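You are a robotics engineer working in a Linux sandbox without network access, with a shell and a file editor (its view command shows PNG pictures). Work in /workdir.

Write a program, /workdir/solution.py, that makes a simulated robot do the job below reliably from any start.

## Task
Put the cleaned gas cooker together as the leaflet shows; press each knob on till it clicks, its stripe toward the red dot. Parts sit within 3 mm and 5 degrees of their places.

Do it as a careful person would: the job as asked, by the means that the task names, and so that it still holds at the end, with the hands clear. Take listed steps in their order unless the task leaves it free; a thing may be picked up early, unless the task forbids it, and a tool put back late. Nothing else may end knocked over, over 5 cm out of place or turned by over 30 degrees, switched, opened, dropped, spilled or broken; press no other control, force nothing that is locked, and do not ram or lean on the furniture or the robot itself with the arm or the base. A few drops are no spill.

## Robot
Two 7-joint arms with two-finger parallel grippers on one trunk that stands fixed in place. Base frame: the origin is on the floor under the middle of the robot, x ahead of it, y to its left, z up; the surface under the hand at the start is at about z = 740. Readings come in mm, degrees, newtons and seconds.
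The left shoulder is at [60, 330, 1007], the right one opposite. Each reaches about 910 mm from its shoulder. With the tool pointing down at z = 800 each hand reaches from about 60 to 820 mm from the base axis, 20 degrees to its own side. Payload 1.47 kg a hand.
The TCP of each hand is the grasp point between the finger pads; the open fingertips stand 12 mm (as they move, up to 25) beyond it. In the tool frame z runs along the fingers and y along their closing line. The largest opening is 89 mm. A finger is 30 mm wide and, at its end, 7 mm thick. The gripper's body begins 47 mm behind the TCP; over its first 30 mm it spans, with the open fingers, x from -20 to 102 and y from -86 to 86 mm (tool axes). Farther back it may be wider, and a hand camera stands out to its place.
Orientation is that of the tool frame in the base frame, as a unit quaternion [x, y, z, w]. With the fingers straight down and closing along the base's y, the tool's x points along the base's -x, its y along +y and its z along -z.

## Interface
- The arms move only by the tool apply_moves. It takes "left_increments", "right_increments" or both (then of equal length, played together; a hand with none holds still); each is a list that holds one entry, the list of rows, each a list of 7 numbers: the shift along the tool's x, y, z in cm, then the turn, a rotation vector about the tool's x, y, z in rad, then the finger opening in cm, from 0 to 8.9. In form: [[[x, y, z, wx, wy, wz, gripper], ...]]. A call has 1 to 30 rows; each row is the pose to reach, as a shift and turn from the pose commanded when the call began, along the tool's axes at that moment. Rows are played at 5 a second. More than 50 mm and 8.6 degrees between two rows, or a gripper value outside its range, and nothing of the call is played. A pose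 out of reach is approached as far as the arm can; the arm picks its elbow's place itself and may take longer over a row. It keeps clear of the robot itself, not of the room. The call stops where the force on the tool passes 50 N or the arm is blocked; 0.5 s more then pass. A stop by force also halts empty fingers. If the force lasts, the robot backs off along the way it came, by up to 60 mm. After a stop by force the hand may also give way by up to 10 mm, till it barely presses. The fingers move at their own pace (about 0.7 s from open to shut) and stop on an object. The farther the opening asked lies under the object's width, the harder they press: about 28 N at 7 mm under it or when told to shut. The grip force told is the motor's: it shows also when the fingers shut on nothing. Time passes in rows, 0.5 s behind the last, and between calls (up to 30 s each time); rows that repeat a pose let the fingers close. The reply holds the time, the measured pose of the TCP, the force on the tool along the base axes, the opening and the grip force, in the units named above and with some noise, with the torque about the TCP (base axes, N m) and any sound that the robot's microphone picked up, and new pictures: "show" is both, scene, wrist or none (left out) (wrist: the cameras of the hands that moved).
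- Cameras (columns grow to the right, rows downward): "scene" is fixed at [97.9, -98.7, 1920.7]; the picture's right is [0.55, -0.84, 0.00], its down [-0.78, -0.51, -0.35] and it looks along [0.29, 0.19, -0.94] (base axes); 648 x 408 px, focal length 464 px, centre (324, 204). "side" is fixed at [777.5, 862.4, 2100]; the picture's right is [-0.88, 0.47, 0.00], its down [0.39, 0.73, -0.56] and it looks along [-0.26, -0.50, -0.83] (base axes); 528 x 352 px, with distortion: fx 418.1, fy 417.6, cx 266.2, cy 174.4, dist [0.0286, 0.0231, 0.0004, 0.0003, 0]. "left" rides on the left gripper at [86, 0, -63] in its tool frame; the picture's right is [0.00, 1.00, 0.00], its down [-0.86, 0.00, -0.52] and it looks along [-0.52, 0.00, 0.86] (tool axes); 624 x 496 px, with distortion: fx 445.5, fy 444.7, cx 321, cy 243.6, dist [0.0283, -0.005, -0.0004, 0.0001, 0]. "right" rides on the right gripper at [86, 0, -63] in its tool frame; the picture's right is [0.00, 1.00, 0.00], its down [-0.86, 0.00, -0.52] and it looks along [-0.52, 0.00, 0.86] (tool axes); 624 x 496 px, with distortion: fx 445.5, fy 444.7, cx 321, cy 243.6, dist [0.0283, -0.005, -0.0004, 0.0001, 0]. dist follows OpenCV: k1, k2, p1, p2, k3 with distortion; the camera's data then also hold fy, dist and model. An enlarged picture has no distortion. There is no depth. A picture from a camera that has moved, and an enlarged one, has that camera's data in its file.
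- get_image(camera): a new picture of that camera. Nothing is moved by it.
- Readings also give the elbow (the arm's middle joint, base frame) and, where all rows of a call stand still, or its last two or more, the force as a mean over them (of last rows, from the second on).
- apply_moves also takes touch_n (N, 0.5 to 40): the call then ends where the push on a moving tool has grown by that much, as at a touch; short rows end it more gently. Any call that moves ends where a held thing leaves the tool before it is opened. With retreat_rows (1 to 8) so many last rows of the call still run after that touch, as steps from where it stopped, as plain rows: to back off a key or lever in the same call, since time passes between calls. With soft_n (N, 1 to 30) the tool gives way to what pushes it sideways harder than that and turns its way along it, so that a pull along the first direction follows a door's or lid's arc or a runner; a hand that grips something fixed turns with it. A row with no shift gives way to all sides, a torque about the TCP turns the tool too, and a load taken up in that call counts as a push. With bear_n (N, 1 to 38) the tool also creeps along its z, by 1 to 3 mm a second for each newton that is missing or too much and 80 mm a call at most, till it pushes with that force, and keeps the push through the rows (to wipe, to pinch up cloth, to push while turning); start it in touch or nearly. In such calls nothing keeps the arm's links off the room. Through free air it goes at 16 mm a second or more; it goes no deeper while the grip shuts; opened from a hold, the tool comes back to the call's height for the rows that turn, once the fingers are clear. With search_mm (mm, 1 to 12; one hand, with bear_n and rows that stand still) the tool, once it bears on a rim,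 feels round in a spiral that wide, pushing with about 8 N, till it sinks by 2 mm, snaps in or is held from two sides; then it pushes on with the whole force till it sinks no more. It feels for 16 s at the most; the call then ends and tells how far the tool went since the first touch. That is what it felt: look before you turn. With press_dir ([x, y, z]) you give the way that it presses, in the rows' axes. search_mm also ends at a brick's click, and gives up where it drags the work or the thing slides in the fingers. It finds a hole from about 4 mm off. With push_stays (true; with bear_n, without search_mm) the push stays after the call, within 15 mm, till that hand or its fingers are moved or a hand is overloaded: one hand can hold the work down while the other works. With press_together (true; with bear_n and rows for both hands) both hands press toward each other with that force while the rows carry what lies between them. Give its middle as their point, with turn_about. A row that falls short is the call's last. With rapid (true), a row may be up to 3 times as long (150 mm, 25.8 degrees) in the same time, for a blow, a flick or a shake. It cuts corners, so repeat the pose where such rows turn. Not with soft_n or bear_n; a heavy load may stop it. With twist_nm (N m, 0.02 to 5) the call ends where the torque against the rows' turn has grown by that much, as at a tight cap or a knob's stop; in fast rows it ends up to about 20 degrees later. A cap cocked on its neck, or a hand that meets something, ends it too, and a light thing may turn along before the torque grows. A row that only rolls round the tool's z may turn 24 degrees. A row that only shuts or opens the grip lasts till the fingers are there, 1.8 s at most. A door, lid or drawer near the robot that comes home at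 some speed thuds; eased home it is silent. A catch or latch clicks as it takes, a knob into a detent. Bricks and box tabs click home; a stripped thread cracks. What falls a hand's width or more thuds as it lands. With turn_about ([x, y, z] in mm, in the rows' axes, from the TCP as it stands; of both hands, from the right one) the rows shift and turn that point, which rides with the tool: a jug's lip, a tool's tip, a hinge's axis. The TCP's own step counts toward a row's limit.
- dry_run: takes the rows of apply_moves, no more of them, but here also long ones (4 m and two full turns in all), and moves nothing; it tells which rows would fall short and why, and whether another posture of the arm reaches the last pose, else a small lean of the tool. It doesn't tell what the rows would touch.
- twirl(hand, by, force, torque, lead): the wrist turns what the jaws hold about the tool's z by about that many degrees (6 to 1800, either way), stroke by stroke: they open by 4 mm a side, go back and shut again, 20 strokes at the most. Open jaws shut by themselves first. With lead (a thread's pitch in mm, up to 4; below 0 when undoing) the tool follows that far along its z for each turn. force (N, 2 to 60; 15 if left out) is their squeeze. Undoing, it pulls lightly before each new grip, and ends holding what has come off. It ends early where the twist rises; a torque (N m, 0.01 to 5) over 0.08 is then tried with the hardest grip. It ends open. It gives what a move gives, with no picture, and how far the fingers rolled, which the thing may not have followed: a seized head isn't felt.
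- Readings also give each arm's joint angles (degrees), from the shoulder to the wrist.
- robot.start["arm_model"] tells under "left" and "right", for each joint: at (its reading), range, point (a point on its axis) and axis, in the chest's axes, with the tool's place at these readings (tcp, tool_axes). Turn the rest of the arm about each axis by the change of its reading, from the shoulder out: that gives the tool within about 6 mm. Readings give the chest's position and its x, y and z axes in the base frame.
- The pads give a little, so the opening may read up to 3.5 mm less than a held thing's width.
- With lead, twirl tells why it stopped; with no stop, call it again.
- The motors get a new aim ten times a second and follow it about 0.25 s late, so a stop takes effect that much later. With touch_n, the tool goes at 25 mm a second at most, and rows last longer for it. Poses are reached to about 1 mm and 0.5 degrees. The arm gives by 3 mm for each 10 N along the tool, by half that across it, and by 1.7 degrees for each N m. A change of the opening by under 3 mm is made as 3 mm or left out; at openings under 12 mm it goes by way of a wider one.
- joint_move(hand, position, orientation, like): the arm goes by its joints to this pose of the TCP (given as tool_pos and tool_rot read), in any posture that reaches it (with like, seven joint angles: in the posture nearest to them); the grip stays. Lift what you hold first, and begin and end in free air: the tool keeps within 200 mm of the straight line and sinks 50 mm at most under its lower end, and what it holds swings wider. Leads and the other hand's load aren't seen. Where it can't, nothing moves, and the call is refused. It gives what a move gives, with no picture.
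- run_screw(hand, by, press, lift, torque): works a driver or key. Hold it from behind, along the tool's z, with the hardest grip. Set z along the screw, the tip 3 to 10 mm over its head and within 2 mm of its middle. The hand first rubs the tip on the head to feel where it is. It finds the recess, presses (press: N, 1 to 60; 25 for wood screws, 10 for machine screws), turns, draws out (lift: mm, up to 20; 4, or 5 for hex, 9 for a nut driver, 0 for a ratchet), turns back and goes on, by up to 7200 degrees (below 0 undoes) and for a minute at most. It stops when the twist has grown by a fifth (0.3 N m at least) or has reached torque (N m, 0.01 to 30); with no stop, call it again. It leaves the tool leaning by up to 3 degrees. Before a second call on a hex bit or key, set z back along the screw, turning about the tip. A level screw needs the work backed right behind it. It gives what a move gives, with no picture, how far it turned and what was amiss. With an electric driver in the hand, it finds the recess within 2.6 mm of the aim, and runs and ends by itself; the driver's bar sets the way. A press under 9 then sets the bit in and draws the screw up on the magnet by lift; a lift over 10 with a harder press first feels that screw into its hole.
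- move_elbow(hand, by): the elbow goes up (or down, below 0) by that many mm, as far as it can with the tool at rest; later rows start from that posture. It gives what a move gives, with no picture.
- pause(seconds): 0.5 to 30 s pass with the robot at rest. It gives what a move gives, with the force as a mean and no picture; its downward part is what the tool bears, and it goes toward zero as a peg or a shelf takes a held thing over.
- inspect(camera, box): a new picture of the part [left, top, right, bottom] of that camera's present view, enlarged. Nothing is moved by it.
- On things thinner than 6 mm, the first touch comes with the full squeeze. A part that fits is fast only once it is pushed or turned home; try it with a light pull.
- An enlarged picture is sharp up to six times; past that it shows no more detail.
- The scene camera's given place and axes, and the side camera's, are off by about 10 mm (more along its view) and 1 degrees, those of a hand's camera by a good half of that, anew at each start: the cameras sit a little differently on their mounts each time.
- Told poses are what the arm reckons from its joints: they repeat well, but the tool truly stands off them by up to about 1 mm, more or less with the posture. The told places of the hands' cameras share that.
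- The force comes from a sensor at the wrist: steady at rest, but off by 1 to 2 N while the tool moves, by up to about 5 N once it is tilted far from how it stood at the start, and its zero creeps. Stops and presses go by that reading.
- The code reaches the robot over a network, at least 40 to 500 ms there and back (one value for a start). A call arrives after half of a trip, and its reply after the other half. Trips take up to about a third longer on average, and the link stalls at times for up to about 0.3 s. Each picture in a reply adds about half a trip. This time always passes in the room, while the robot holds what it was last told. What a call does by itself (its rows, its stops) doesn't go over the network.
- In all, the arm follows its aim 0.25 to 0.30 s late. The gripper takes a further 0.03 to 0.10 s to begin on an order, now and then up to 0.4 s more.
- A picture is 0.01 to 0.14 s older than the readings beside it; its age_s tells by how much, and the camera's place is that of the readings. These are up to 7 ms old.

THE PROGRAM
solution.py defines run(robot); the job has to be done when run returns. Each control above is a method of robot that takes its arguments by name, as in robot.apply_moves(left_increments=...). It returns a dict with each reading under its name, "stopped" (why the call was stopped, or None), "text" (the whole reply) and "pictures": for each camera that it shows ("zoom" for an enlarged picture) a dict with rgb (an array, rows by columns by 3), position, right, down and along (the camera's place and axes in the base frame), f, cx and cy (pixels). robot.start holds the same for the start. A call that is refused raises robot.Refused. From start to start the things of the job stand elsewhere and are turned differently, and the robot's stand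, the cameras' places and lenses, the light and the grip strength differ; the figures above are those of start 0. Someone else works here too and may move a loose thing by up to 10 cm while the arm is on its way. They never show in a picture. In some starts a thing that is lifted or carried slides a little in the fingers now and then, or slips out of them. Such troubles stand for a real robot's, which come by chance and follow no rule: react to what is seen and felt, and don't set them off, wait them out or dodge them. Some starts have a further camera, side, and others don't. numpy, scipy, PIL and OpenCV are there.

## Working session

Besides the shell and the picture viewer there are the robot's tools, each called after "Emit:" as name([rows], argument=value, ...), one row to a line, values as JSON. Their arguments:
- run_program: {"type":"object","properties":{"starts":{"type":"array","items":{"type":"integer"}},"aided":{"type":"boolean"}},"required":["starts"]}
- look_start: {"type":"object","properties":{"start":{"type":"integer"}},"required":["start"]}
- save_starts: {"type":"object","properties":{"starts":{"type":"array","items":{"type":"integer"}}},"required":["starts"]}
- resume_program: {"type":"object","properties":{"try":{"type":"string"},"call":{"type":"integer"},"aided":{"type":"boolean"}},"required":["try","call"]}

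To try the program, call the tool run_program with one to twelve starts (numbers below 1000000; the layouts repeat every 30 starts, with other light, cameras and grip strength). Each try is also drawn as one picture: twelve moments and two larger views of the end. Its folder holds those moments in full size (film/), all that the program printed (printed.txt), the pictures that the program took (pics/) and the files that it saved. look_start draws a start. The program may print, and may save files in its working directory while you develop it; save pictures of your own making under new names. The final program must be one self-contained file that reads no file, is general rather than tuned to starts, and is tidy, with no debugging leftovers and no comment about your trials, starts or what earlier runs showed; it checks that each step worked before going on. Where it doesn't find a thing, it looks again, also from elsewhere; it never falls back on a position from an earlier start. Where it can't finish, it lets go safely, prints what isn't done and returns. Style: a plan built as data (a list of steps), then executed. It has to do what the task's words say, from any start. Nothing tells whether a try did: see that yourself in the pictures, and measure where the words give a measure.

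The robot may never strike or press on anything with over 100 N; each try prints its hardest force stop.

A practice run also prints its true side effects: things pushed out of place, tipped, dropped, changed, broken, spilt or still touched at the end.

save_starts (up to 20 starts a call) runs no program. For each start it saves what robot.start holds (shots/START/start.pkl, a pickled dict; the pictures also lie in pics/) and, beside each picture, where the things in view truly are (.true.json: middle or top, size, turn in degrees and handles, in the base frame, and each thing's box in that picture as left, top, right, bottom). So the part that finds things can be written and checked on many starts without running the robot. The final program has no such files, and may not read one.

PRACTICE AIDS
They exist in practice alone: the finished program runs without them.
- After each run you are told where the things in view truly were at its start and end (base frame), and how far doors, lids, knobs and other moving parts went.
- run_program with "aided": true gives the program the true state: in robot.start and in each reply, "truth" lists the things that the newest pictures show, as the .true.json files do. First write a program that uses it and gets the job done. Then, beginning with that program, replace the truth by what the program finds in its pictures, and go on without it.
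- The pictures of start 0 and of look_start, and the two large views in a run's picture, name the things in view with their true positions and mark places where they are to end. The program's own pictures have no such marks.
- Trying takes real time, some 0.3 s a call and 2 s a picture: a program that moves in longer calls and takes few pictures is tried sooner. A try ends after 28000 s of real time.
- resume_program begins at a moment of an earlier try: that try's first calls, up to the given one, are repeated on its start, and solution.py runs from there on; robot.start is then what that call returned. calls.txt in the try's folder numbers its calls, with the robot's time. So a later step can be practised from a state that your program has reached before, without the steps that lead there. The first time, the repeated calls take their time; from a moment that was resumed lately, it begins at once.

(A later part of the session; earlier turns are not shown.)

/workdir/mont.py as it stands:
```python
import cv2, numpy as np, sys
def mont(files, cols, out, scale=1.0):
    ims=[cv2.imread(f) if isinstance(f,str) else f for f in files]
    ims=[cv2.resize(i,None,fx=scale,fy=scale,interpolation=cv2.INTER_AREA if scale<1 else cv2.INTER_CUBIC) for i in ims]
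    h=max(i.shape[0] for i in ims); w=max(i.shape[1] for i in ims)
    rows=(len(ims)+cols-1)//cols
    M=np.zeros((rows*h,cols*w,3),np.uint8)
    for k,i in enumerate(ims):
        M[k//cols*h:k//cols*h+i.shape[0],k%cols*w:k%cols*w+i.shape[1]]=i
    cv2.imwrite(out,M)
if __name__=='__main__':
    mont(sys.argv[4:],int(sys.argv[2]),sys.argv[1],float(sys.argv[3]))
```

View /workdir/v/a.png

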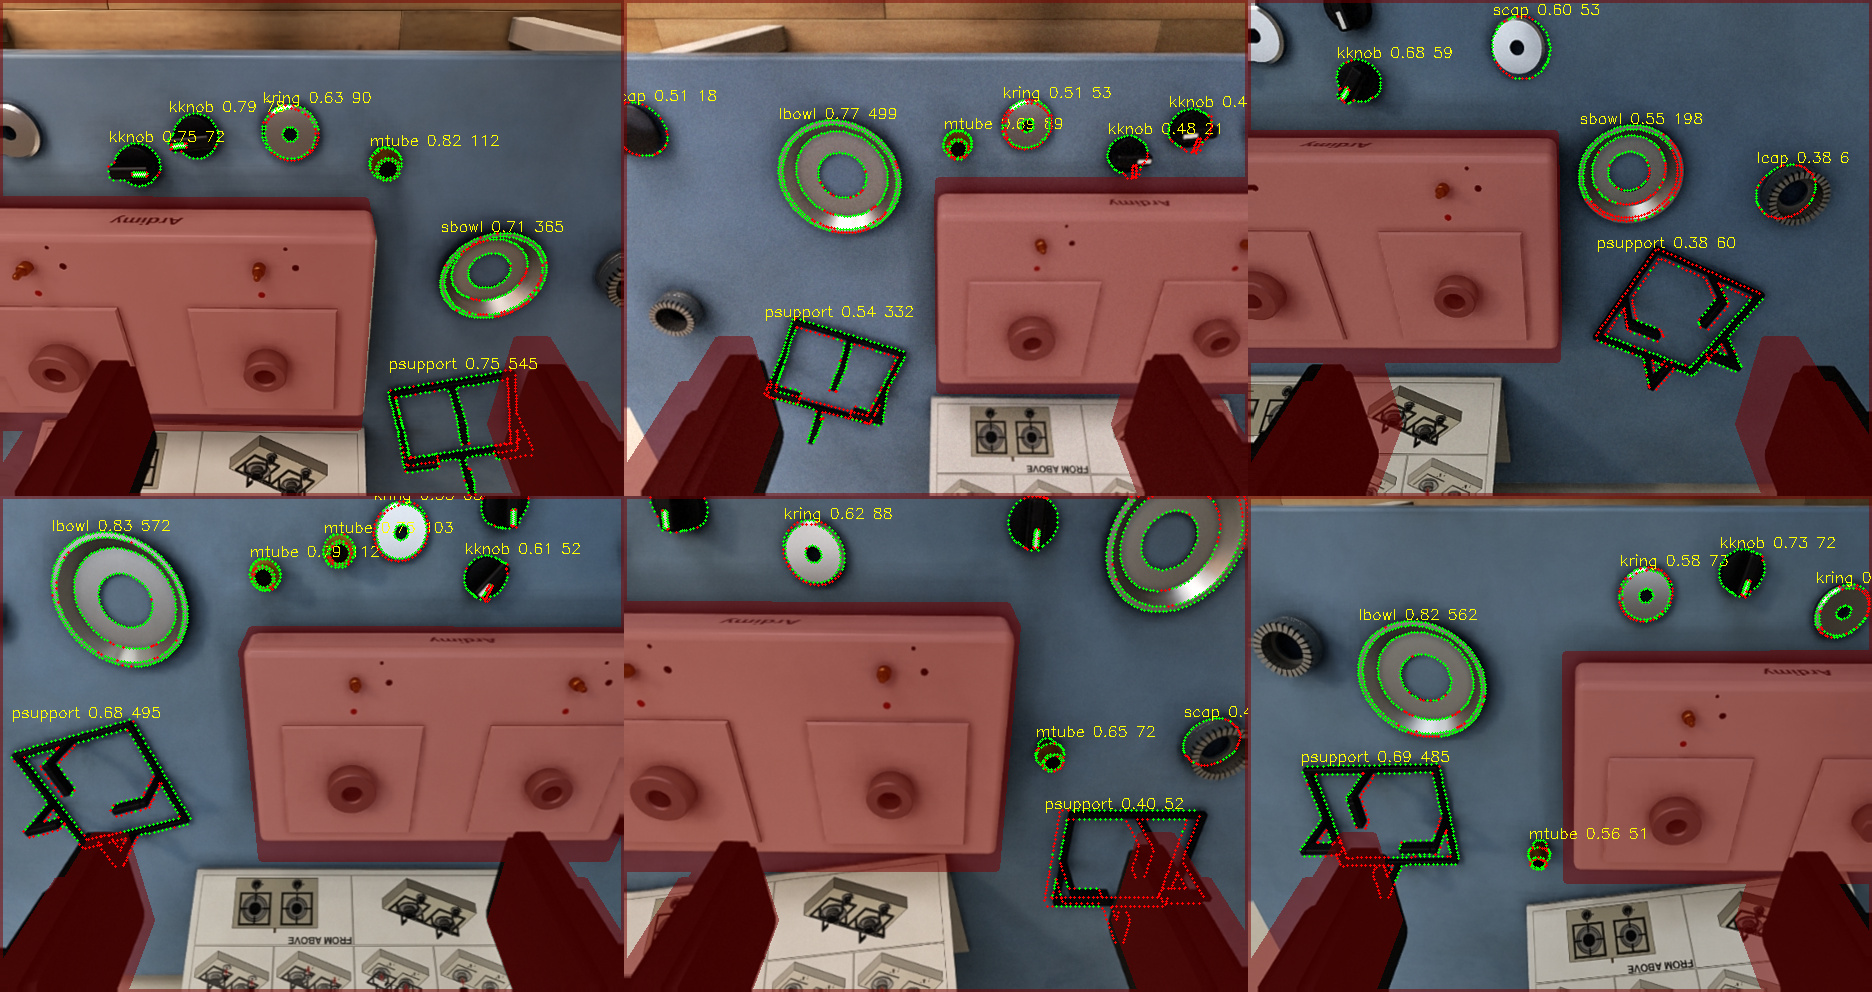

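```bash
cd /workdir && ls -la . src dev runs shots | head -120 && cat src/a_geometry.py src/b_shapes.py
```

```text
.:
total 48
drwxr-xr-x  9 agent agent 4096 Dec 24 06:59 .
drwxr-xr-x 22 root  root  4096 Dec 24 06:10 ..
drwxr-xr-x  2 agent agent 4096 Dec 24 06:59 dev
-rw-r--r--  1 agent agent  622 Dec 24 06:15 mont.py
drwxr-xr-x  2 agent agent 4096 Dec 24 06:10 pics
drwxr-xr-x  8 agent agent 4096 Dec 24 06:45 runs
drwxr-xr-x 22 agent agent 4096 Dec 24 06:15 shots
-rw-r--r--  1 agent agent 4472 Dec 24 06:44 solution.py
drwxr-xr-x  2 agent agent 4096 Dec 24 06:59 src
drwxr-xr-x  3 agent agent 4096 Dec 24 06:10 start0
drwxr-xr-x  2 agent agent 4096 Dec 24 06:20 v

dev:
total 56
drwxr-xr-x 2 agent agent 4096 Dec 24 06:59 .
drwxr-xr-x 9 agent agent 4096 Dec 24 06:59 ..
-rw-r--r-- 1 agent agent  176 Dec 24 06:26 cal.npy
-rw-r--r-- 1 agent agent 1122 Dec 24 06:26 cal0.py
-rw-r--r-- 1 agent agent 1352 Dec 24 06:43 cal1.py
-rw-r--r-- 1 agent agent 1264 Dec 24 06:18 e1.py
-rw-r--r-- 1 agent agent 1670 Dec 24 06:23 e2.py
-rw-r--r-- 1 agent agent 1349 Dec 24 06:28 e3.py
-rw-r--r-- 1 agent agent 3912 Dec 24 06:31 e4.py
-rw-r--r-- 1 agent agent 1290 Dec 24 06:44 e5.py
-rw-r--r-- 1 agent agent 3182 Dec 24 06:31 lib0.py
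-rw-r--r-- 1 agent agent 3981 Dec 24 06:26 meas.py
-rw-r--r-- 1 agent agent 3216 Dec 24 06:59 t1.py
-rw-r--r-- 1 agent agent 1786 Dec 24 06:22 vis0.py

runs:
total 32
drwxr-xr-x 8 agent agent 4096 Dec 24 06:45 .
drwxr-xr-x 9 agent agent 4096 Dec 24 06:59 ..
drwxr-xr-x 4 agent agent 4096 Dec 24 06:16 002_start0
drwxr-xr-x 4 agent agent 4096 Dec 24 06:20 003_start0
drwxr-xr-x 4 agent agent 4096 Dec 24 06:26 004_start0
drwxr-xr-x 4 agent agent 4096 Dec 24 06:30 005_start0
drwxr-xr-x 4 agent agent 4096 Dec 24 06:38 006_start0
drwxr-xr-x 4 agent agent 4096 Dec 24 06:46 007_start3

shots:
total 88
drwxr-xr-x 22 agent agent 4096 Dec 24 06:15 .
drwxr-xr-x  9 agent agent 4096 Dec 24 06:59 ..
drwxr-xr-x  3 agent agent 4096 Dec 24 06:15 0
drwxr-xr-x  3 agent agent 4096 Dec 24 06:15 1
drwxr-xr-x  3 agent agent 4096 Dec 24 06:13 10
drwxr-xr-x  3 agent agent 4096 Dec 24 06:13 11
drwxr-xr-x  3 agent agent 4096 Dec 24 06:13 12
drwxr-xr-x  3 agent agent 4096 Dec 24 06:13 13
drwxr-xr-x  3 agent agent 4096 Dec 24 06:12 14
drwxr-xr-x  3 agent agent 4096 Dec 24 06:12 15
drwxr-xr-x  3 agent agent 4096 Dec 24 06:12 16
drwxr-xr-x  3 agent agent 4096 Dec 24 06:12 17
drwxr-xr-x  3 agent agent 4096 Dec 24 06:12 18
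drwxr-xr-x  3 agent agent 4096 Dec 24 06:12 19
drwxr-xr-x  3 agent agent 4096 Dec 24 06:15 2
drwxr-xr-x  3 agent agent 4096 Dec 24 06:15 3
drwxr-xr-x  3 agent agent 4096 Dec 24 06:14 4
drwxr-xr-x  3 agent agent 4096 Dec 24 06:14 5
drwxr-xr-x  3 agent agent 4096 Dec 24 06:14 6
drwxr-xr-x  3 agent agent 4096 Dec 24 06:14 7
drwxr-xr-x  3 agent agent 4096 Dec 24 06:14 8
drwxr-xr-x  3 agent agent 4096 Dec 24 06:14 9

src:
total 32
drwxr-xr-x 2 agent agent  4096 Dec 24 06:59 .
drwxr-xr-x 9 agent agent  4096 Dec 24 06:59 ..
-rw-r--r-- 1 agent agent  2568 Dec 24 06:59 a_geometry.py
-rw-r--r-- 1 agent agent  6758 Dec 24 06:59 b_shapes.py
-rw-r--r-- 1 agent agent 10758 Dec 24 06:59 c_vision.py
"""Puts the two-ring gas cooker together in the order that its leaflet shows.

Each hand calibrates its camera on the dots of the cooker. Parts are found by matching
models of their edges to the hand cameras' pictures, and PLAN, at the end of this file,
is then carried out step by step. Units are mm, degrees and newtons; a pose is a 4x4 matrix.
"""
import itertools
from collections import namedtuple
from dataclasses import dataclass

import cv2
import numpy as np
from scipy import ndimage, optimize
from scipy.spatial.transform import Rotation


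# ---------------------------------------------------------------------------- poses

def shift(x=0.0, y=0.0, z=0.0):
    pose = np.eye(4)
    pose[:3, 3] = x, y, z
    return pose


def turn(axis, degrees):
    pose = np.eye(4)
    pose[:3, :3] = Rotation.from_euler(axis, degrees, degrees=True).as_matrix()
    return pose


def motion(vector):
    """The pose for a shift and a rotation vector (in degrees), given as six numbers."""
    pose = shift(*vector[:3])
    pose[:3, :3] = Rotation.from_rotvec(np.radians(vector[3:6])).as_matrix()
    return pose


def between(start, end):
    """The six numbers of the motion from one pose to another, in the axes of the first."""
    step = inverse(start) @ end
    return np.r_[step[:3, 3], np.degrees(Rotation.from_matrix(step[:3, :3]).as_rotvec())]


def apart(first, second):
    """The distance and the angle between two poses."""
    step = between(first, second)
    return norm(step[:3]), norm(step[3:])


def transform(pose, points):
    return np.asarray(points, float) @ pose[:3, :3].T + pose[:3, 3]


def heading(pose):
    """How far a pose that stands about upright is turned round the vertical."""
    return np.degrees(np.arctan2(pose[1, 0] - pose[0, 1], pose[0, 0] + pose[1, 1]))


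def wrap(degrees):
    return (degrees + 180) % 360 - 180


def grid(*axes):
    """All combinations of the values along each axis, one to a row."""
    return np.stack(np.meshgrid(*axes, indexing="ij"), -1).reshape(-1, len(axes)).astype(float)


def span(half, step):
    """Values from -half to half, with zero among them."""
    count = int(round(half / step))
    return np.arange(-count, count + 1) * step


def level_poses(spots, turns=(0,)):
    """Upright poses at all these spots, each turned by each of these angles."""
    poses = np.tile([turn("z", angle) for angle in turns], (len(spots), 1, 1, 1))
    poses[..., :3, 3] = np.asarray(spots)[:, None]
    return poses.reshape(-1, 4, 4)


inverse, norm = np.linalg.inv, np.linalg.norm
DOWN = turn("x", 180)


# --------------------------------------------------------------------------- shapes

def circle(radius, z):
    """An edge as rows of a point and the piece of edge that this point stands for."""
    count = max(16, int(2 * radius))
    angles = np.arange(count) * 2 * np.pi / count
    x, y, flat = radius * np.cos(angles), radius * np.sin(angles), np.zeros(count)
    return np.c_[x, y, flat + z, np.c_[-y, x, flat] * 2 * np.pi / count]


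def line(start, end, spacing=6.0):
    along = np.subtract(end, start)
    count = int(np.ceil(norm(along) / spacing))
    points = start + np.outer((np.arange(count) + 0.5) / count, along)
    return np.c_[points, np.tile(along / count, (count, 1))]


def box_edges(low, high):
    corners = grid(*zip(low, high))
    return np.vstack([line(a, b) for a, b in itertools.combinations(corners, 2)
                      if np.count_nonzero(a - b) == 1 and norm(a - b) > 9])


def box_distance(low, high, points):
    beyond = np.maximum(np.subtract(low, points), np.subtract(points, high))
    return norm(np.maximum(beyond, 0), axis=-1) + np.minimum(beyond.max(-1), 0)


class Shape:
    """A solid, made of a turned profile and of boxes, and the edges that it shows.

    The origin is the middle of the underside. Creases show wherever they are in sight,
    contours only against the background. Turned by its period, the shape is the same again;
    the period of a round shape is 0.
    """

    def __init__(self, name, profile=(), boxes=(), creases=(), contours=(), period=0):
        self.name, self.boxes, self.period = name, boxes, period
        self.edges = np.vstack([*creases, *contours])
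        self.is_contour = np.arange(len(self.edges)) >= sum(map(len, creases))
        self.lengths = norm(self.edges[:, 3:], axis=1)
        self.radius = norm(self.edges[:, :2], axis=1).max()
        self.height = max([z for _, z in profile] + [high[2] for _, high in boxes])
        self.section = None
        if profile:
            outline = np.float32([(r or -50, z) for r, z in profile])
            self.section = np.array([[-cv2.pointPolygonTest(outline, (r / 2, z / 2 - 5), True)
                                      for z in range(100)] for r in range(140)])
        from_above = self.in_sight(np.array([0, 0, 1000.0]))
        self.plan_edges = self.edges[from_above][::max(1, from_above.sum() // 48)]

    def distance(self, points):
        """How far these points are outside the solid; below zero inside it."""
        distances = [box_distance(low, high, points) for low, high in self.boxes]
        if self.section is not None:
            cell = np.stack([2 * norm(points[..., :2], axis=-1), 2 * points[..., 2] + 10], -1)
            inner = np.clip(cell, 0, np.subtract(self.section.shape, 1))
            near = ndimage.map_coordinates(self.section, np.moveaxis(inner, -1, 0), order=1)
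            distances.append(near + norm(cell - inner, axis=-1) / 2)
        return np.min(distances, axis=0)

    def in_sight(self, eye):
        """Which edge points show to an eye at this place in the shape's own axes."""
        rays = eye - self.edges[:, :3]
        rays /= norm(rays, axis=1, keepdims=True)
        steps = np.geomspace(1, 1.5 * self.height + 10, 18)
        samples = self.edges[:, None, :3] + rays[:, None] * np.r_[steps, -steps][:, None]
        before, behind = np.split(self.distance(samples) < -0.3, 2, axis=1)
        return ~(before.any(axis=1) | behind.any(axis=1) & self.is_contour)


def bowl(name, rim, hole):
    creases = [(rim, 15), (rim - 4, 15), (rim - 14, 3), (hole, 3)]
    profile = [*creases, (hole, 0), (rim - 10, 0)]
    return Shape(name, profile, creases=[circle(*at) for at in creases])


def crown(name, radius):
    creases = [(radius, 26), (radius - 7, 26), (14.3, 10)]
    profile = [*creases[:2], (radius - 7, 10), (14.3, 10), (14.3, 0), (radius, 0)]
    return Shape(name, profile, creases=[circle(*at) for at in creases],
                 contours=[circle(radius, 0)])


def cap(name, radius):
    profile = [(0, 15.5), (radius / 2, 14.6), (radius, 12), (radius, 7),
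               (radius - 8, 7), (radius - 8, 0), (0, 0)]
    return Shape(name, profile, contours=[circle(radius, 12), circle(radius, 7)])


def tube():
    profile = [(8, 32), (10, 32), (10, 19), (13.5, 19), (13.5, 16), (8.5, 16), (8.5, 0),
               (6.5, 0), (6.5, 19), (8, 19)]
    return Shape("mixing tube", profile, creases=[circle(8, 32), circle(10, 32), circle(13.5, 19)],
                 contours=[circle(13.5, 16), circle(8.5, 1)])


def ring():
    creases = [(24, 5.5), (21.5, 8), (6.3, 8)]
    return Shape("knob ring", [*creases, (6.3, 0), (24, 0)],
                 creases=[circle(*at) for at in creases])


def knob():
    """The stripe lies along x."""
    ridge = (-17, -5.4, 10), (17, 5.4, 26.5)
    stripe = [(3, -1.7, 27), (15.5, -1.7, 27), (15.5, 1.7, 27), (3, 1.7, 27)]
    return Shape("knob", [(0, 11), (17.8, 11), (17.8, 0), (0, 0)], [ridge],
                 creases=[line(stripe[i - 1], stripe[i], 1.7) for i in range(4)],
                 contours=[circle(17.8, 11), circle(17.8, 0), box_edges(*ridge)], period=360)


def pan_support():
    side = [((69, -76, 0), (76, 76, 7)), ((68, -4, 7), (76, 4, 47)), ((34, -4, 47), (76, 4, 60))]
    boxes = [np.sort(transform(turn("z", angle), box).round(3), axis=0)
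             for angle in range(0, 360, 90) for box in side]
    return Shape("pan support", boxes=boxes, contours=[box_edges(*box) for box in boxes], period=90)


def burner_boss(name, radius):
    creases = [(radius, 16.5), (radius - 1.5, 18), (10.7, 18), (9.2, 16.5)]
    return Shape(name, [*creases, (9.2, 0), (radius, 0)],
                 creases=[circle(*at) for at in creases], contours=[circle(radius, 0)])


SMALL_BOWL, LARGE_BOWL = bowl("small drip bowl", 52, 21.5), bowl("large drip bowl", 61, 25)
SMALL_CROWN, LARGE_CROWN = crown("small burner crown", 25.5), crown("large burner crown", 29.5)
SMALL_CAP, LARGE_CAP = cap("small burner cap", 25.5), cap("large burner cap", 29.5)
TUBE, RING, KNOB, PAN_SUPPORT = tube(), ring(), knob(), pan_support()
BOSSES = {"small": burner_boss("small boss", 20.5), "large": burner_boss("large boss", 24)}
KINDS = (SMALL_BOWL, LARGE_BOWL, TUBE, SMALL_CROWN, LARGE_CROWN, SMALL_CAP, LARGE_CAP,
         PAN_SUPPORT, RING, KNOB)

# The cooker's origin is the middle of its top; x points from the knobs to the burners.
COOKER_BODY = (-125, -200, -62), (125, 200, 0)
BURNER_X, SPINDLE_X, BURNER_Y = 17.5, -94.5, 100
PLATE_HALF, PLATE_TOP, SPINDLE_TOP = 68.5, 4, 19
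DOTS = np.array([(x, y + side, 0) for side in (BURNER_Y, -BURNER_Y)
                 for x, y in ((-65, 0), (-94.5, 31), (-113.5, 22.8))])
DOT_IS_RED = np.array([True, False, False] * 2)
DOT_RADII = np.array([3.2, 3.2, 1.9] * 2)
```

```bash
cd /workdir && cat src/c_vision.py dev/t1.py dev/lib0.py dev/e4.py
```

```text
# --------------------------------------------------------------------------- seeing

CAMERA_MOUNT = shift(86, 0, -63) @ turn("y", -31.15) @ turn("z", 90)

Match = namedtuple("Match", "shape pose share evidence seen")
NO_MATCH = Match(None, None, 0.0, -np.inf, 0.0)


def fingertip(opening):
    """How far beyond the TCP the fingers end; they swing forward as they close."""
    return np.interp(opening, [0, 15, 30, 45, 60, 75, 89], [24.1, 25.1, 24.8, 23.5, 21, 17.1, 12.3])


def finger_boxes(opening):
    """Pad, back and knuckle of both fingers, as boxes in the tool's axes."""
    inner, end = opening / 2, fingertip(opening)
    one = [((-15, inner, end - 39), (15, inner + 7, end)),
           ((-8, inner + 7, end - 45), (8, inner + 14, end - 7)),
           ((-14, inner, end - 58), (14, inner + 19, end - 39))]
    return [np.sort(np.multiply(box, (1, side, 1)), axis=0) for side in (1, -1) for box in one]


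class View:
    """A picture from a hand's camera, with the edges that are in it."""

    def __init__(self, picture, correction, opening):
        axes = np.array([picture["right"], picture["down"], picture["along"]]).T
        self.told = shift(*picture["position"])
        self.told[:3, :3] = Rotation.from_matrix(axes).as_matrix()
        self.tool = self.told @ inverse(CAMERA_MOUNT)
        self.camera = self.told @ correction
        self.focal = np.array([picture["f"], picture.get("fy", picture["f"])])
        self.centre = np.array([picture["cx"], picture["cy"]]) - 0.5
        self.rgb = self._undistorted(picture)
        self.size = np.array(self.rgb.shape[1::-1])
        self.open = np.zeros(self.rgb.shape[:2], np.uint8)
        self.open[3:-3, 3:-3] = 1
        for box in finger_boxes(opening):
            self.cover(self.tool, box)
        self._find_edges()

    def _undistorted(self, picture):
        matrix = np.eye(3)
        matrix[[0, 1], [0, 1]], matrix[:2, 2] = self.focal, self.centre
        rgb = np.asarray(picture["rgb"], np.uint8)
        maps = cv2.initUndistortRectifyMap(matrix, np.float64(picture.get("dist", [0] * 5)), None,
                                           matrix, rgb.shape[1::-1], cv2.CV_32FC1)
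        return cv2.remap(rgb, *maps, cv2.INTER_CUBIC, borderMode=cv2.BORDER_REPLICATE)

    def _find_edges(self):
        """Notes for each pixel the nearest edge point, to a fraction of a pixel, and its normal."""
        smooth = cv2.GaussianBlur(self.rgb.astype(np.float32), (0, 0), 0.9)
        dx, dy = (cv2.Sobel(smooth, cv2.CV_32F, *order, scale=1 / 8) for order in ((1, 0), (0, 1)))
        xx, yy, xy = (dx * dx).mean(2), (dy * dy).mean(2), (dx * dy).mean(2)
        strength = np.sqrt(xx + yy)
        angle = np.arctan2(2 * xy, xx - yy) / 2
        normals = np.dstack([np.cos(angle), np.sin(angle)])
        pixels = np.dstack(np.indices(strength.shape)[::-1]).astype(np.float32)
        ahead, behind = (cv2.remap(strength, pixels + way * normals, None, cv2.INTER_LINEAR)
                         for way in (1, -1))
        bend = 2 * strength - ahead - behind
        floor = max(1.5, 3 * np.percentile(strength, 35))
        edge = (strength >= np.maximum(ahead, behind)) & (strength > floor) & (bend > 0.1 * strength)
        points = pixels + normals * ((ahead - behind) / (2 * np.maximum(bend, 1e-3)))[..., None]
        nearest = tuple(ndimage.distance_transform_edt(~edge, return_distances=False,
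                                                       return_indices=True))
        self.nearest_edge = np.dstack([points, normals])[nearest]

    def cover(self, pose, box):
        """Marks what this box hides."""
        corners = transform(inverse(self.camera) @ pose, grid(*zip(*box)))
        if corners[:, 2].min() > 10:
            hull = cv2.convexHull(np.int32(self.pixels(corners).round()))
            cv2.fillConvexPoly(self.open, hull, 0)
            cv2.polylines(self.open, [hull], True, 0, 5)

    def pixels(self, local):
        """Where points that are given in the camera's axes lie in the picture."""
        return local[..., :2] / np.maximum(local[..., 2:], 1) * self.focal + self.centre

    def project(self, points):
        return self.pixels(transform(inverse(self.camera), points))

    def cells(self, pixels):
        """The rows and columns of these pixels, held within the picture."""
        cells = np.clip(pixels + 0.5, 0, self.size - 1).astype(np.int32)
        return cells[..., 1], cells[..., 0]

    def shows(self, points):
        return self.open[self.cells(self.project(points))] > 0

    def on_level(self, pixels, z):
        """The points at height z that show at these pixels."""
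        rays = np.c_[(pixels - self.centre) / self.focal, np.ones(len(pixels))]
        rays = rays @ self.camera[:3, :3].T
        eye = self.camera[:3, 3]
        return eye + rays * (z - eye[2]) / np.minimum(rays[:, 2:], -0.05)

    def compare(self, edges, poses, tolerance):
        """Compares a model's edge points, at each of these poses, with the picture.

        Gives their agreement (-1 to 1), whether they show, their misses in pixels,
        and their normals and places in the camera's axes.
        """
        local = np.float32(inverse(self.camera) @ poses)
        rotations = local[..., :3, :3].swapaxes(-1, -2)
        points = np.float32(edges[:, :3]) @ rotations + local[..., None, :3, 3]
        ways = np.float32(edges[:, 3:]) @ rotations
        ways = ways[..., :2] * points[..., 2:] - points[..., :2] * ways[..., 2:]
        normals = ways[..., ::-1] * np.float32([-1, 1]) / (norm(ways, axis=-1, keepdims=True) + 1e-6)
        pixels = self.pixels(points)
        cells = self.cells(pixels)
        found, shown = self.nearest_edge[cells], self.open[cells] > 0
        offsets = found[..., :2] - pixels
        width = np.maximum(tolerance * self.focal[0] / np.maximum(points[..., 2], 1), 1.0)
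        aligned = 2 * (found[..., 2:] * normals).sum(-1) ** 4 - 1
        agreement = np.maximum(aligned, -0.4) * np.exp(-(offsets ** 2).sum(-1) / (2 * width ** 2))
        return agreement * shown, shown, (offsets * normals).sum(-1), normals, points

    def scores(self, edges, poses, tolerance):
        """The mean agreement of the edges at each pose."""
        weights = norm(edges[:, 3:], axis=1)
        batches = np.array_split(poses, 1 + len(poses) * len(edges) // 100000)
        agreement = [self.compare(edges, batch, tolerance)[0] @ weights for batch in batches]
        return np.concatenate(agreement) / max(weights.sum(), 1)

    def edges_in_sight(self, shape, pose):
        return shape.edges[shape.in_sight(transform(inverse(pose), self.camera[:3, 3]))]

    def refine(self, shape, pose, leeway, frame=None, tolerance=1.6):
        """Pulls a shape onto the picture's edges and tells how well it then agrees with them.

        leeway is how far it is likely to be shifted along and turned round the frame's axes.
        """
        frame = shift(*pose[:3, 3]) if frame is None else frame
        local = inverse(self.camera) @ frame
        edges, leeway, change = self.edges_in_sight(shape, pose), np.array(leeway), np.zeros(6)
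        moved = pose
        for width in np.geomspace(tolerance, 0.35, 7):
            agreement, _, misses, normals, points = self.compare(edges, moved, width)
            depth = np.maximum(points[:, 2:], 1)
            slopes = np.c_[normals, -(normals * points[:, :2] / depth).sum(1)] * self.focal[0] / depth
            turning = np.cross(points - local[:3, 3], slopes) * np.pi / 180
            rates = np.c_[slopes @ local[:3, :3], turning @ local[:3, :3]] * leeway
            weighted = rates.T * np.maximum(agreement, 0)
            change += np.linalg.solve(weighted @ rates + np.eye(6), weighted @ misses - change)
            moved = frame @ motion(change * leeway) @ inverse(frame) @ pose
        agreement, shown = self.compare(edges, moved, 0.6)[:2]
        lengths = norm(edges[:, 3:], axis=1)
        agreed, seen = agreement @ lengths, shown @ lengths
        return Match(shape, moved, agreed / max(seen, 1), agreed - 0.35 * seen,
                     seen / max(lengths.sum(), 1))

    def locate(self, shape, pose, within, any_turn=False):
        """The best match of an upright shape on its level, up to so far from this pose."""
        step = max(1.5, within / 8)
        turn_step = np.degrees(step / shape.radius)
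        half_turn = shape.period / 2 if any_turn else min(shape.period, 8)
        spots = pose[:3, 3] + grid(span(within, step), span(within, step), [0])
        poses = level_poses(spots, heading(pose) + span(half_turn, turn_step))
        edges = self.edges_in_sight(shape, pose)
        best = poses[self.scores(edges, poses, 0.7 * step).argmax()]
        return self.refine(shape, best, [3, 3, 0, 0, 0, 10 * bool(shape.period)], tolerance=step)

    def search(self, shape, spots, count):
        """The few best matches of an upright shape at these spots, which form a grid."""
        spots = spots[self.shows(spots + (0, 0, shape.height / 2))]
        turns = np.arange(0, 90, 6) if shape is PAN_SUPPORT else [0]
        if not len(spots):
            return []
        poses = level_poses(spots, turns)
        scores = self.scores(shape.plan_edges, poses, 3.0)
        matches = []
        while len(matches) < count and scores.max() > 0.12:
            best = poses[scores.argmax()]
            scores[norm(poses[:, :2, 3] - best[:2, 3], axis=1) < 0.7 * shape.radius] = 0
            matches.append(self.locate(shape, best, 4.5, any_turn=shape is KNOB))
        return matches

    def dots(self):
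        """Small round dark spots on a light ground: their pixels, areas and redness."""
        green = self.rgb[..., 1].astype(np.float32)
        ground = cv2.morphologyEx(cv2.blur(green, (3, 3)), cv2.MORPH_CLOSE, np.ones((35, 35)))
        darkness = 1 - green / np.maximum(ground, 1)
        count, labels, stats, _ = cv2.connectedComponentsWithStats(np.uint8(darkness > 0.35))
        spots = []
        for label in range(1, count):
            left, top, width, height, area = stats[label]
            window = np.s_[max(top - 3, 0):top + height + 3, max(left - 3, 0):left + width + 3]
            inside = labels[window] == label
            alone = np.count_nonzero(labels[window]) == area and self.open[window].all()
            if alone and 4 <= area <= 1200 and area > 0.55 * width * height:
                row, column = ndimage.center_of_mass(np.clip(darkness[window] - 0.15, 0, 0.45))
                colour = self.rgb[window][inside].mean(0)
                spots.append((column + window[1].start, row + window[0].start, area,
                              colour[0] > 1.6 * colour[1]))
        spots = np.reshape(spots, (-1, 4))
        return spots[:, :2], spots[:, 2], spots[:, 3] > 0


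import sys,pickle,json,glob,time
sys.path.insert(0,'/workdir')
exec(''.join(open(f'/workdir/src/{f}.py').read() for f in ('a_geometry','b_shapes','c_vision')))
from mont import mont
NAME={'small drip bowl':SMALL_BOWL,'large drip bowl':LARGE_BOWL,'brass mixing tube':TUBE,'small burner crown':SMALL_CROWN,'large burner crown':LARGE_CROWN,'small burner cap':SMALL_CAP,'large burner cap':LARGE_CAP,'pan support':PAN_SUPPORT,'chrome knob ring':RING,'gas knob':KNOB}
def truth(s):
    T={}
    for f in glob.glob(f'/workdir/shots/{s%30}/pics/*.true.json'):
        for t in json.load(open(f))['things']: T[(t['name'],tuple(t['centre']))]=t
    return list(T.values())
def draw(v,ms,k=1,edges=False):
    a=cv2.resize(np.ascontiguousarray(v.rgb[...,::-1]),None,fx=k,fy=k,interpolation=cv2.INTER_CUBIC)
    m=cv2.resize(v.open,None,fx=k,fy=k,interpolation=cv2.INTER_NEAREST)==0
    a[m]=a[m]//2+np.uint8([0,0,60])
    if edges:
        p=np.unique(v.nearest_edge[...,:2].reshape(-1,2),axis=0);p=np.clip(((p+.5)*k).astype(int),0,v.size*k-1);a[p[:,1],p[:,0]]=(255,255,0)
    for m in ms:
        e=v.edges_in_sight(m.shape,m.pose);ag=v.compare(e,m.pose,0.6)[0];p=(v.project(transform(m.pose,e[:,:3]))+.5)*k
        for q,g in zip(p,ag): cv2.circle(a,(int(q[0]),int(q[1])),1,(0,255,0) if g>0.5 else (0,0,255),-1)
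        cv2.putText(a,f'{m.shape.name[:1]}{m.shape.name.split()[-1]} {m.share:.2f} {m.evidence:.0f}',(int(p[:,0].min()),int(p[:,1].min())-2),0,0.5,(0,255,255),1)
    return a
if __name__=='__main__':
  ims=[];rows=[]
  for s in range(20):
    d=pickle.load(open(f'/workdir/shots/{s}/start.pkl','rb'));T=truth(s)
    ck=[t for t in T if t['name'].startswith('two')][0]['centre']
    for side in ('left','right'):
        t0=time.time()
        v=View(d['pictures'][side],np.eye(4),88.8);v.cover(shift(ck[0],ck[1],802),COOKER_BODY)
        ms=[]
        for k in KINDS:
            st=7 if k is PAN_SUPPORT else 4
            sp=grid(np.arange(200,950,st),np.arange(-650,750,st),[740])
            ms+=v.search(k,sp,4)
        keep=[]
        for m in sorted(ms,key=lambda m:-m.evidence):
            if m.evidence>0 and m.seen>0.6 and all(norm(m.pose[:2,3]-o.pose[:2,3])>0.75*(m.shape.radius+o.shape.radius) for o in keep): keep.append(m)
        for m in keep:
            ok=any(NAME.get(t['name']) is m.shape and norm(m.pose[:2,3]-t['centre'][:2])<22 for t in T)
            rows.append((m.shape.name,ok,m.share,m.evidence,s,side))
        for t in T:
            k=NAME.get(t['name'])
            if k and v.shows(np.array(t['centre'])+circle(k.radius,0)[:,:3]).mean()>0.9 and not any(m.shape is k and norm(m.pose[:2,3]-t['centre'][:2])<22 for m in keep): print('missed',s,side,t['name'],[(round(m.share,2),round(m.evidence)) for m in ms if m.shape is k and norm(m.pose[:2,3]-t['centre'][:2])<22])
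        if s in (1,2,5) : ims.append(draw(v,keep))
    print(s,round(time.time()-t0,1),end='; ')
  for k in KINDS:
    g=np.array([r[2:4] for r in rows if r[0]==k.name and r[1]]).reshape(-1,2)
    print('\n',k.name,len(g),len(g) and (g.min(0).round(2),np.median(g,0).round(2)),'false',[(round(r[2],2),round(r[3]),r[4],r[5][0]) for r in rows if r[0]==k.name and not r[1]],end='')
  mont(ims,3,'/workdir/v/a.png')
import numpy as np, pickle, cv2
from scipy.spatial.transform import Rotation as Rot, Slerp
def down(yaw, tilt=0):
    a=np.radians(yaw)
    R=np.array([[np.cos(a),np.sin(a),0],[np.sin(a),-np.cos(a),0],[0,0,-1]]).T
    return R@Rot.from_euler('y',tilt,degrees=True).as_matrix()
class Arm:
    def __init__(s,robot,side):
        s.robot=robot;s.side=side;s.take(robot.start);s.grip=s.width/10
    def take(s,r):
        s.r=r;s.p=np.array(r[s.side+'_tool_pos']);s.R=Rot.from_quat(r[s.side+'_tool_rot']).as_matrix()
        s.width=r[s.side+'_gripper_width'];s.q=r[s.side+'_joint angles'];s.F=np.array(r[s.side+'_wrist_force'])
        s.yaw=np.degrees(np.arctan2(s.R[1,0],s.R[0,0]))
    def rows(s,p,R,step=45,grip=None):
        d=s.R.T@(np.array(p,float)-s.p);w=Rot.from_matrix(s.R.T@R).as_rotvec()
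        n=int(max(1,np.ceil(np.linalg.norm(d)/step),np.ceil(np.degrees(np.linalg.norm(w))/8)))
        return [[*(d/10*k/n),*(w*k/n),s.grip] for k in range(1,n+1)]
    def go(s,p,R=None,step=45,grip=None,hold=0,**kw):
        if grip is not None: s.grip=grip/10
        if R is None: R=s.R
        while True:
            rows=s.rows(p,R,step)
            more=len(rows)>28
            rows=rows[:28]
            rows+=[rows[-1]]*hold
            r=s.robot.apply_moves(**{s.side+'_increments':[[[float(v) for v in x] for x in rows[:30]]]},**kw)
            s.take(r)
            if not more or r['stopped']: return r
    def joint(s,p,R,**kw):
        r=s.robot.joint_move(hand=s.side,position=[float(v) for v in p],orientation=[float(v) for v in Rot.from_matrix(R).as_quat()],**kw)
        s.take(r);return r
    def st(s): return f"{s.side} p={s.p} yaw={s.yaw:.1f} q={s.q} w={s.width} F={s.F} stopped={s.r['stopped']}"
LOG=[]
def shot(a,tag,box=None):
    r=a.robot.get_image(camera=a.side) if box is None else a.robot.inspect(camera=a.side,box=box)
    pic=list(r['pictures'].values())[0]
    LOG.append(dict(tag=tag,pic=pic,p=a.p,R=a.R,side=a.side,keys=list(r),w=a.width))
    return r
def dump(): pickle.dump(LOG,open('log.pkl','wb'))
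def wrap(a): return (a+180)%360-180
def like(side,p,R):
    s=1 if side=='right' else -1
    sh=np.array([60,-330*s,1007.]);w=np.array(p)-247*R[:,2]-sh
    az=np.degrees(np.arctan2(w[1],w[0]));r=np.hypot(w[0],w[1])-76;h=w[2]
    d=min(np.hypot(r,h),648);a,b=297.7,351.2
    j2=np.degrees(np.arctan2(r,h)-np.arccos((a*a+d*d-b*b)/(2*a*d)))-10.2
    j4=180-np.degrees(np.arccos((a*a+b*b-d*d)/(2*a*b)))+22.9
    yaw=np.degrees(np.arctan2(R[0,1],-R[1,1]))
    return [float(v) for v in (s*az,j2,0,j4,0,180-j2-j4,s*wrap(az-yaw))]
def jgo(a,p,R):
    try: a.joint(p,R,like=like(a.side,p,R))
    except a.robot.Refused as e: print('REFUSED',e);return False
    return True
def campose(t,yaw,tilt,dist):
    R=down(yaw,tilt);return np.array(t,float)-R@np.array([-.5175,0,.8557])*dist-R@np.array([86,0,-63.]),R
def zbox(k,c=(321,243)): return [int(c[0]-312/k),int(c[1]-248/k),int(c[0]+312/k),int(c[1]+248/k)]
def tip(w): return np.interp(w,[0,15,30,45,60,75,89],[24.1,25.1,24.8,23.5,21,17.1,12.3])
def fine(a,p,R,tol=0.4):
    a.go(p,R,hold=1)
    for i in range(4):
        if np.linalg.norm(a.p-p)<tol: break
        a.go(a.p+0.5*(p-a.p),a.R,hold=1)
T=740.
def run(robot):
    L=Arm(robot,'left');Rr=Arm(robot,'right')
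    def park(a): a.go([a.p[0],a.p[1],1000]);jgo(a,[250,600 if a is L else -600,1080],down(60 if a is L else -60))
    jgo(Rr,[250,-600,1080],down(-60))
    def pick(a,name,p,R,op,cl):
        p=np.array(p,float)
        a.go([a.p[0],a.p[1],max(a.p[2],950)],grip=op,hold=2)
        pre=p-R[:,2]*25
        jgo(a,[pre[0],pre[1],950],R);fine(a,pre,R);shot(a,name+' pre')
        r=a.go(p,R,step=4,touch_n=4,hold=1);print(name,'down',(a.p-p).round(1),a.F,r['stopped'] and 'STOP')
        r=a.go(a.p,a.R,grip=cl,hold=3);print('  grip',a.width,r[a.side+'_grasp_force'],a.F,(a.p-p).round(1))
        r=a.go(a.p+[0,0,20],step=5);r=a.go([a.p[0],a.p[1],950],hold=3);print('  up',a.width,a.F,r[a.side+'_wrist_torque'],r['stopped']);shot(a,name+' held')
    def place(a,name,p,R,op,above,force=5,beyond=4):
        p=np.array(p,float)
        jgo(a,[p[0],p[1],950],R);fine(a,p+[0,0,above],R);shot(a,name+' hover');print(' hover',(a.p-p).round(1),a.st())
        r=a.go(p-[0,0,beyond],R,step=2,touch_n=force,hold=1);print(name,'seat',(a.p-p).round(1),a.F,a.width,r['stopped'] and r['stopped'][:60],[l for l in r['text'].split('\n') if 'sound' in l or 'click' in l])
        shot(a,name+' seated')
        if 'knob' in name:
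            for f in (10,20,30):
                r=a.go(a.p,a.R,hold=4,bear_n=f);print(f,(a.p-p).round(1),a.F,r['stopped'],r['text'].split('chest axes')[1],list(r)[-4:])
        r=a.go(a.p,a.R,grip=op,hold=3);print('  open',a.F)
        a.go(a.p-R[:,2]*25,step=8);a.go([a.p[0],a.p[1],950],hold=2);shot(a,name+' done')
    def bowlgrip(c,rim,al,sg):
        t=np.radians(37);u=np.array([np.cos(np.radians(al)),np.sin(np.radians(al)),0]);Z=np.array([0,0,1.])
        z=-np.cos(t)*Z-np.sin(t)*u;y=sg*(np.cos(t)*u-np.sin(t)*Z);R=np.array([np.cross(y,z),y,z]).T
        h=8.8;tp=np.array(c,float)+u*(rim-2-(15-h)*0.75-1.0)+Z*h
        return tp-z*24.8,R
    BL,BR=np.array([572.5,150,0]),np.array([572.5,-50,0])
    Z=np.array([0,0,1.])
    pick(L,'bowlS',*bowlgrip([494.7,346.6,T],52,90,1),12.5,0)
    place(L,'bowlS',*bowlgrip(BL+806*Z,52,90,1),12.5,24)
    pick(L,'tube',[381.8,255,T+20.5+tip(19)],down(90),34,0)
    place(L,'tube',BL+Z*(824-16+20.5+tip(19)),down(90),34,20)
    park(L)
    pick(Rr,'bowlL',*bowlgrip([420,-262,T],61,-90,-1),12.5,0)
    place(Rr,'bowlL',*bowlgrip(BR+806*Z,61,-90,-1),12.5,24)
    pick(Rr,'tube',[348,-127,T+20.5+tip(19)],down(-90),34,0)
    place(Rr,'tube',BR+Z*(824-16+20.5+tip(19)),down(-90),34,20)
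    pick(Rr,'crownS',[542,-425,T+10+tip(50)],down(0),66,30)
    place(Rr,'crownS',BL+Z*(824+10+tip(50)),down(0),64,20,beyond=12)
    pick(Rr,'capS',[381,-400,T+6.5+tip(50)],down(0),66,30)
    place(Rr,'capS',BL+Z*(838+6.5+tip(50)),down(0),64,20,beyond=12)
    park(Rr)
    pick(L,'crownL',[477.9,570,T+10+tip(58)],down(0),74,30)
    place(L,'crownL',BR+Z*(824+10+tip(58)),down(0),72,20,beyond=12)
    pick(L,'capL',[390.6,613.1,T+6.5+tip(58)],down(0),74,30)
    place(L,'capL',BR+Z*(838+6.5+tip(58)),down(0),72,20,beyond=12)
    def pangrip(c,al):
        u=np.array([np.cos(np.radians(al)),np.sin(np.radians(al)),0])
        return np.array(c,float)+u*50+Z*(46+tip(6)),down(al+180)
    pick(L,'pan',*pangrip([738,374,T],162),24,0)
    place(L,'pan',*pangrip(BL+802*Z,180),20,10)
    pick(L,'ring',[370.6,143.8,T+1+tip(47)],down(170),62,30)
    place(L,'ring',[460.5,150,802+1+tip(47)],down(180),60,22)
    pick(L,'knob',[373.7,79.7,T+12+tip(11)],down(89.5),28,0)
    place(L,'knob',[460.5,150,810+12+tip(11)],down(0),26,14)
    park(L)
    pick(Rr,'pan',*pangrip([702,-338,T],152),24,0)
    place(Rr,'pan',*pangrip(BR+802*Z,180),20,10)
    pick(Rr,'ring',[370,-68,T+1+tip(47)],down(180),62,30)
    place(Rr,'ring',[460.5,-50,802+1+tip(47)],down(180),60,22)
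    pick(Rr,'knob',[368,-5,T+12+tip(11)],down(97),28,0)
    place(Rr,'knob',[460.5,-50,810+12+tip(11)],down(0),26,14)
    park(Rr)
    dump()
```

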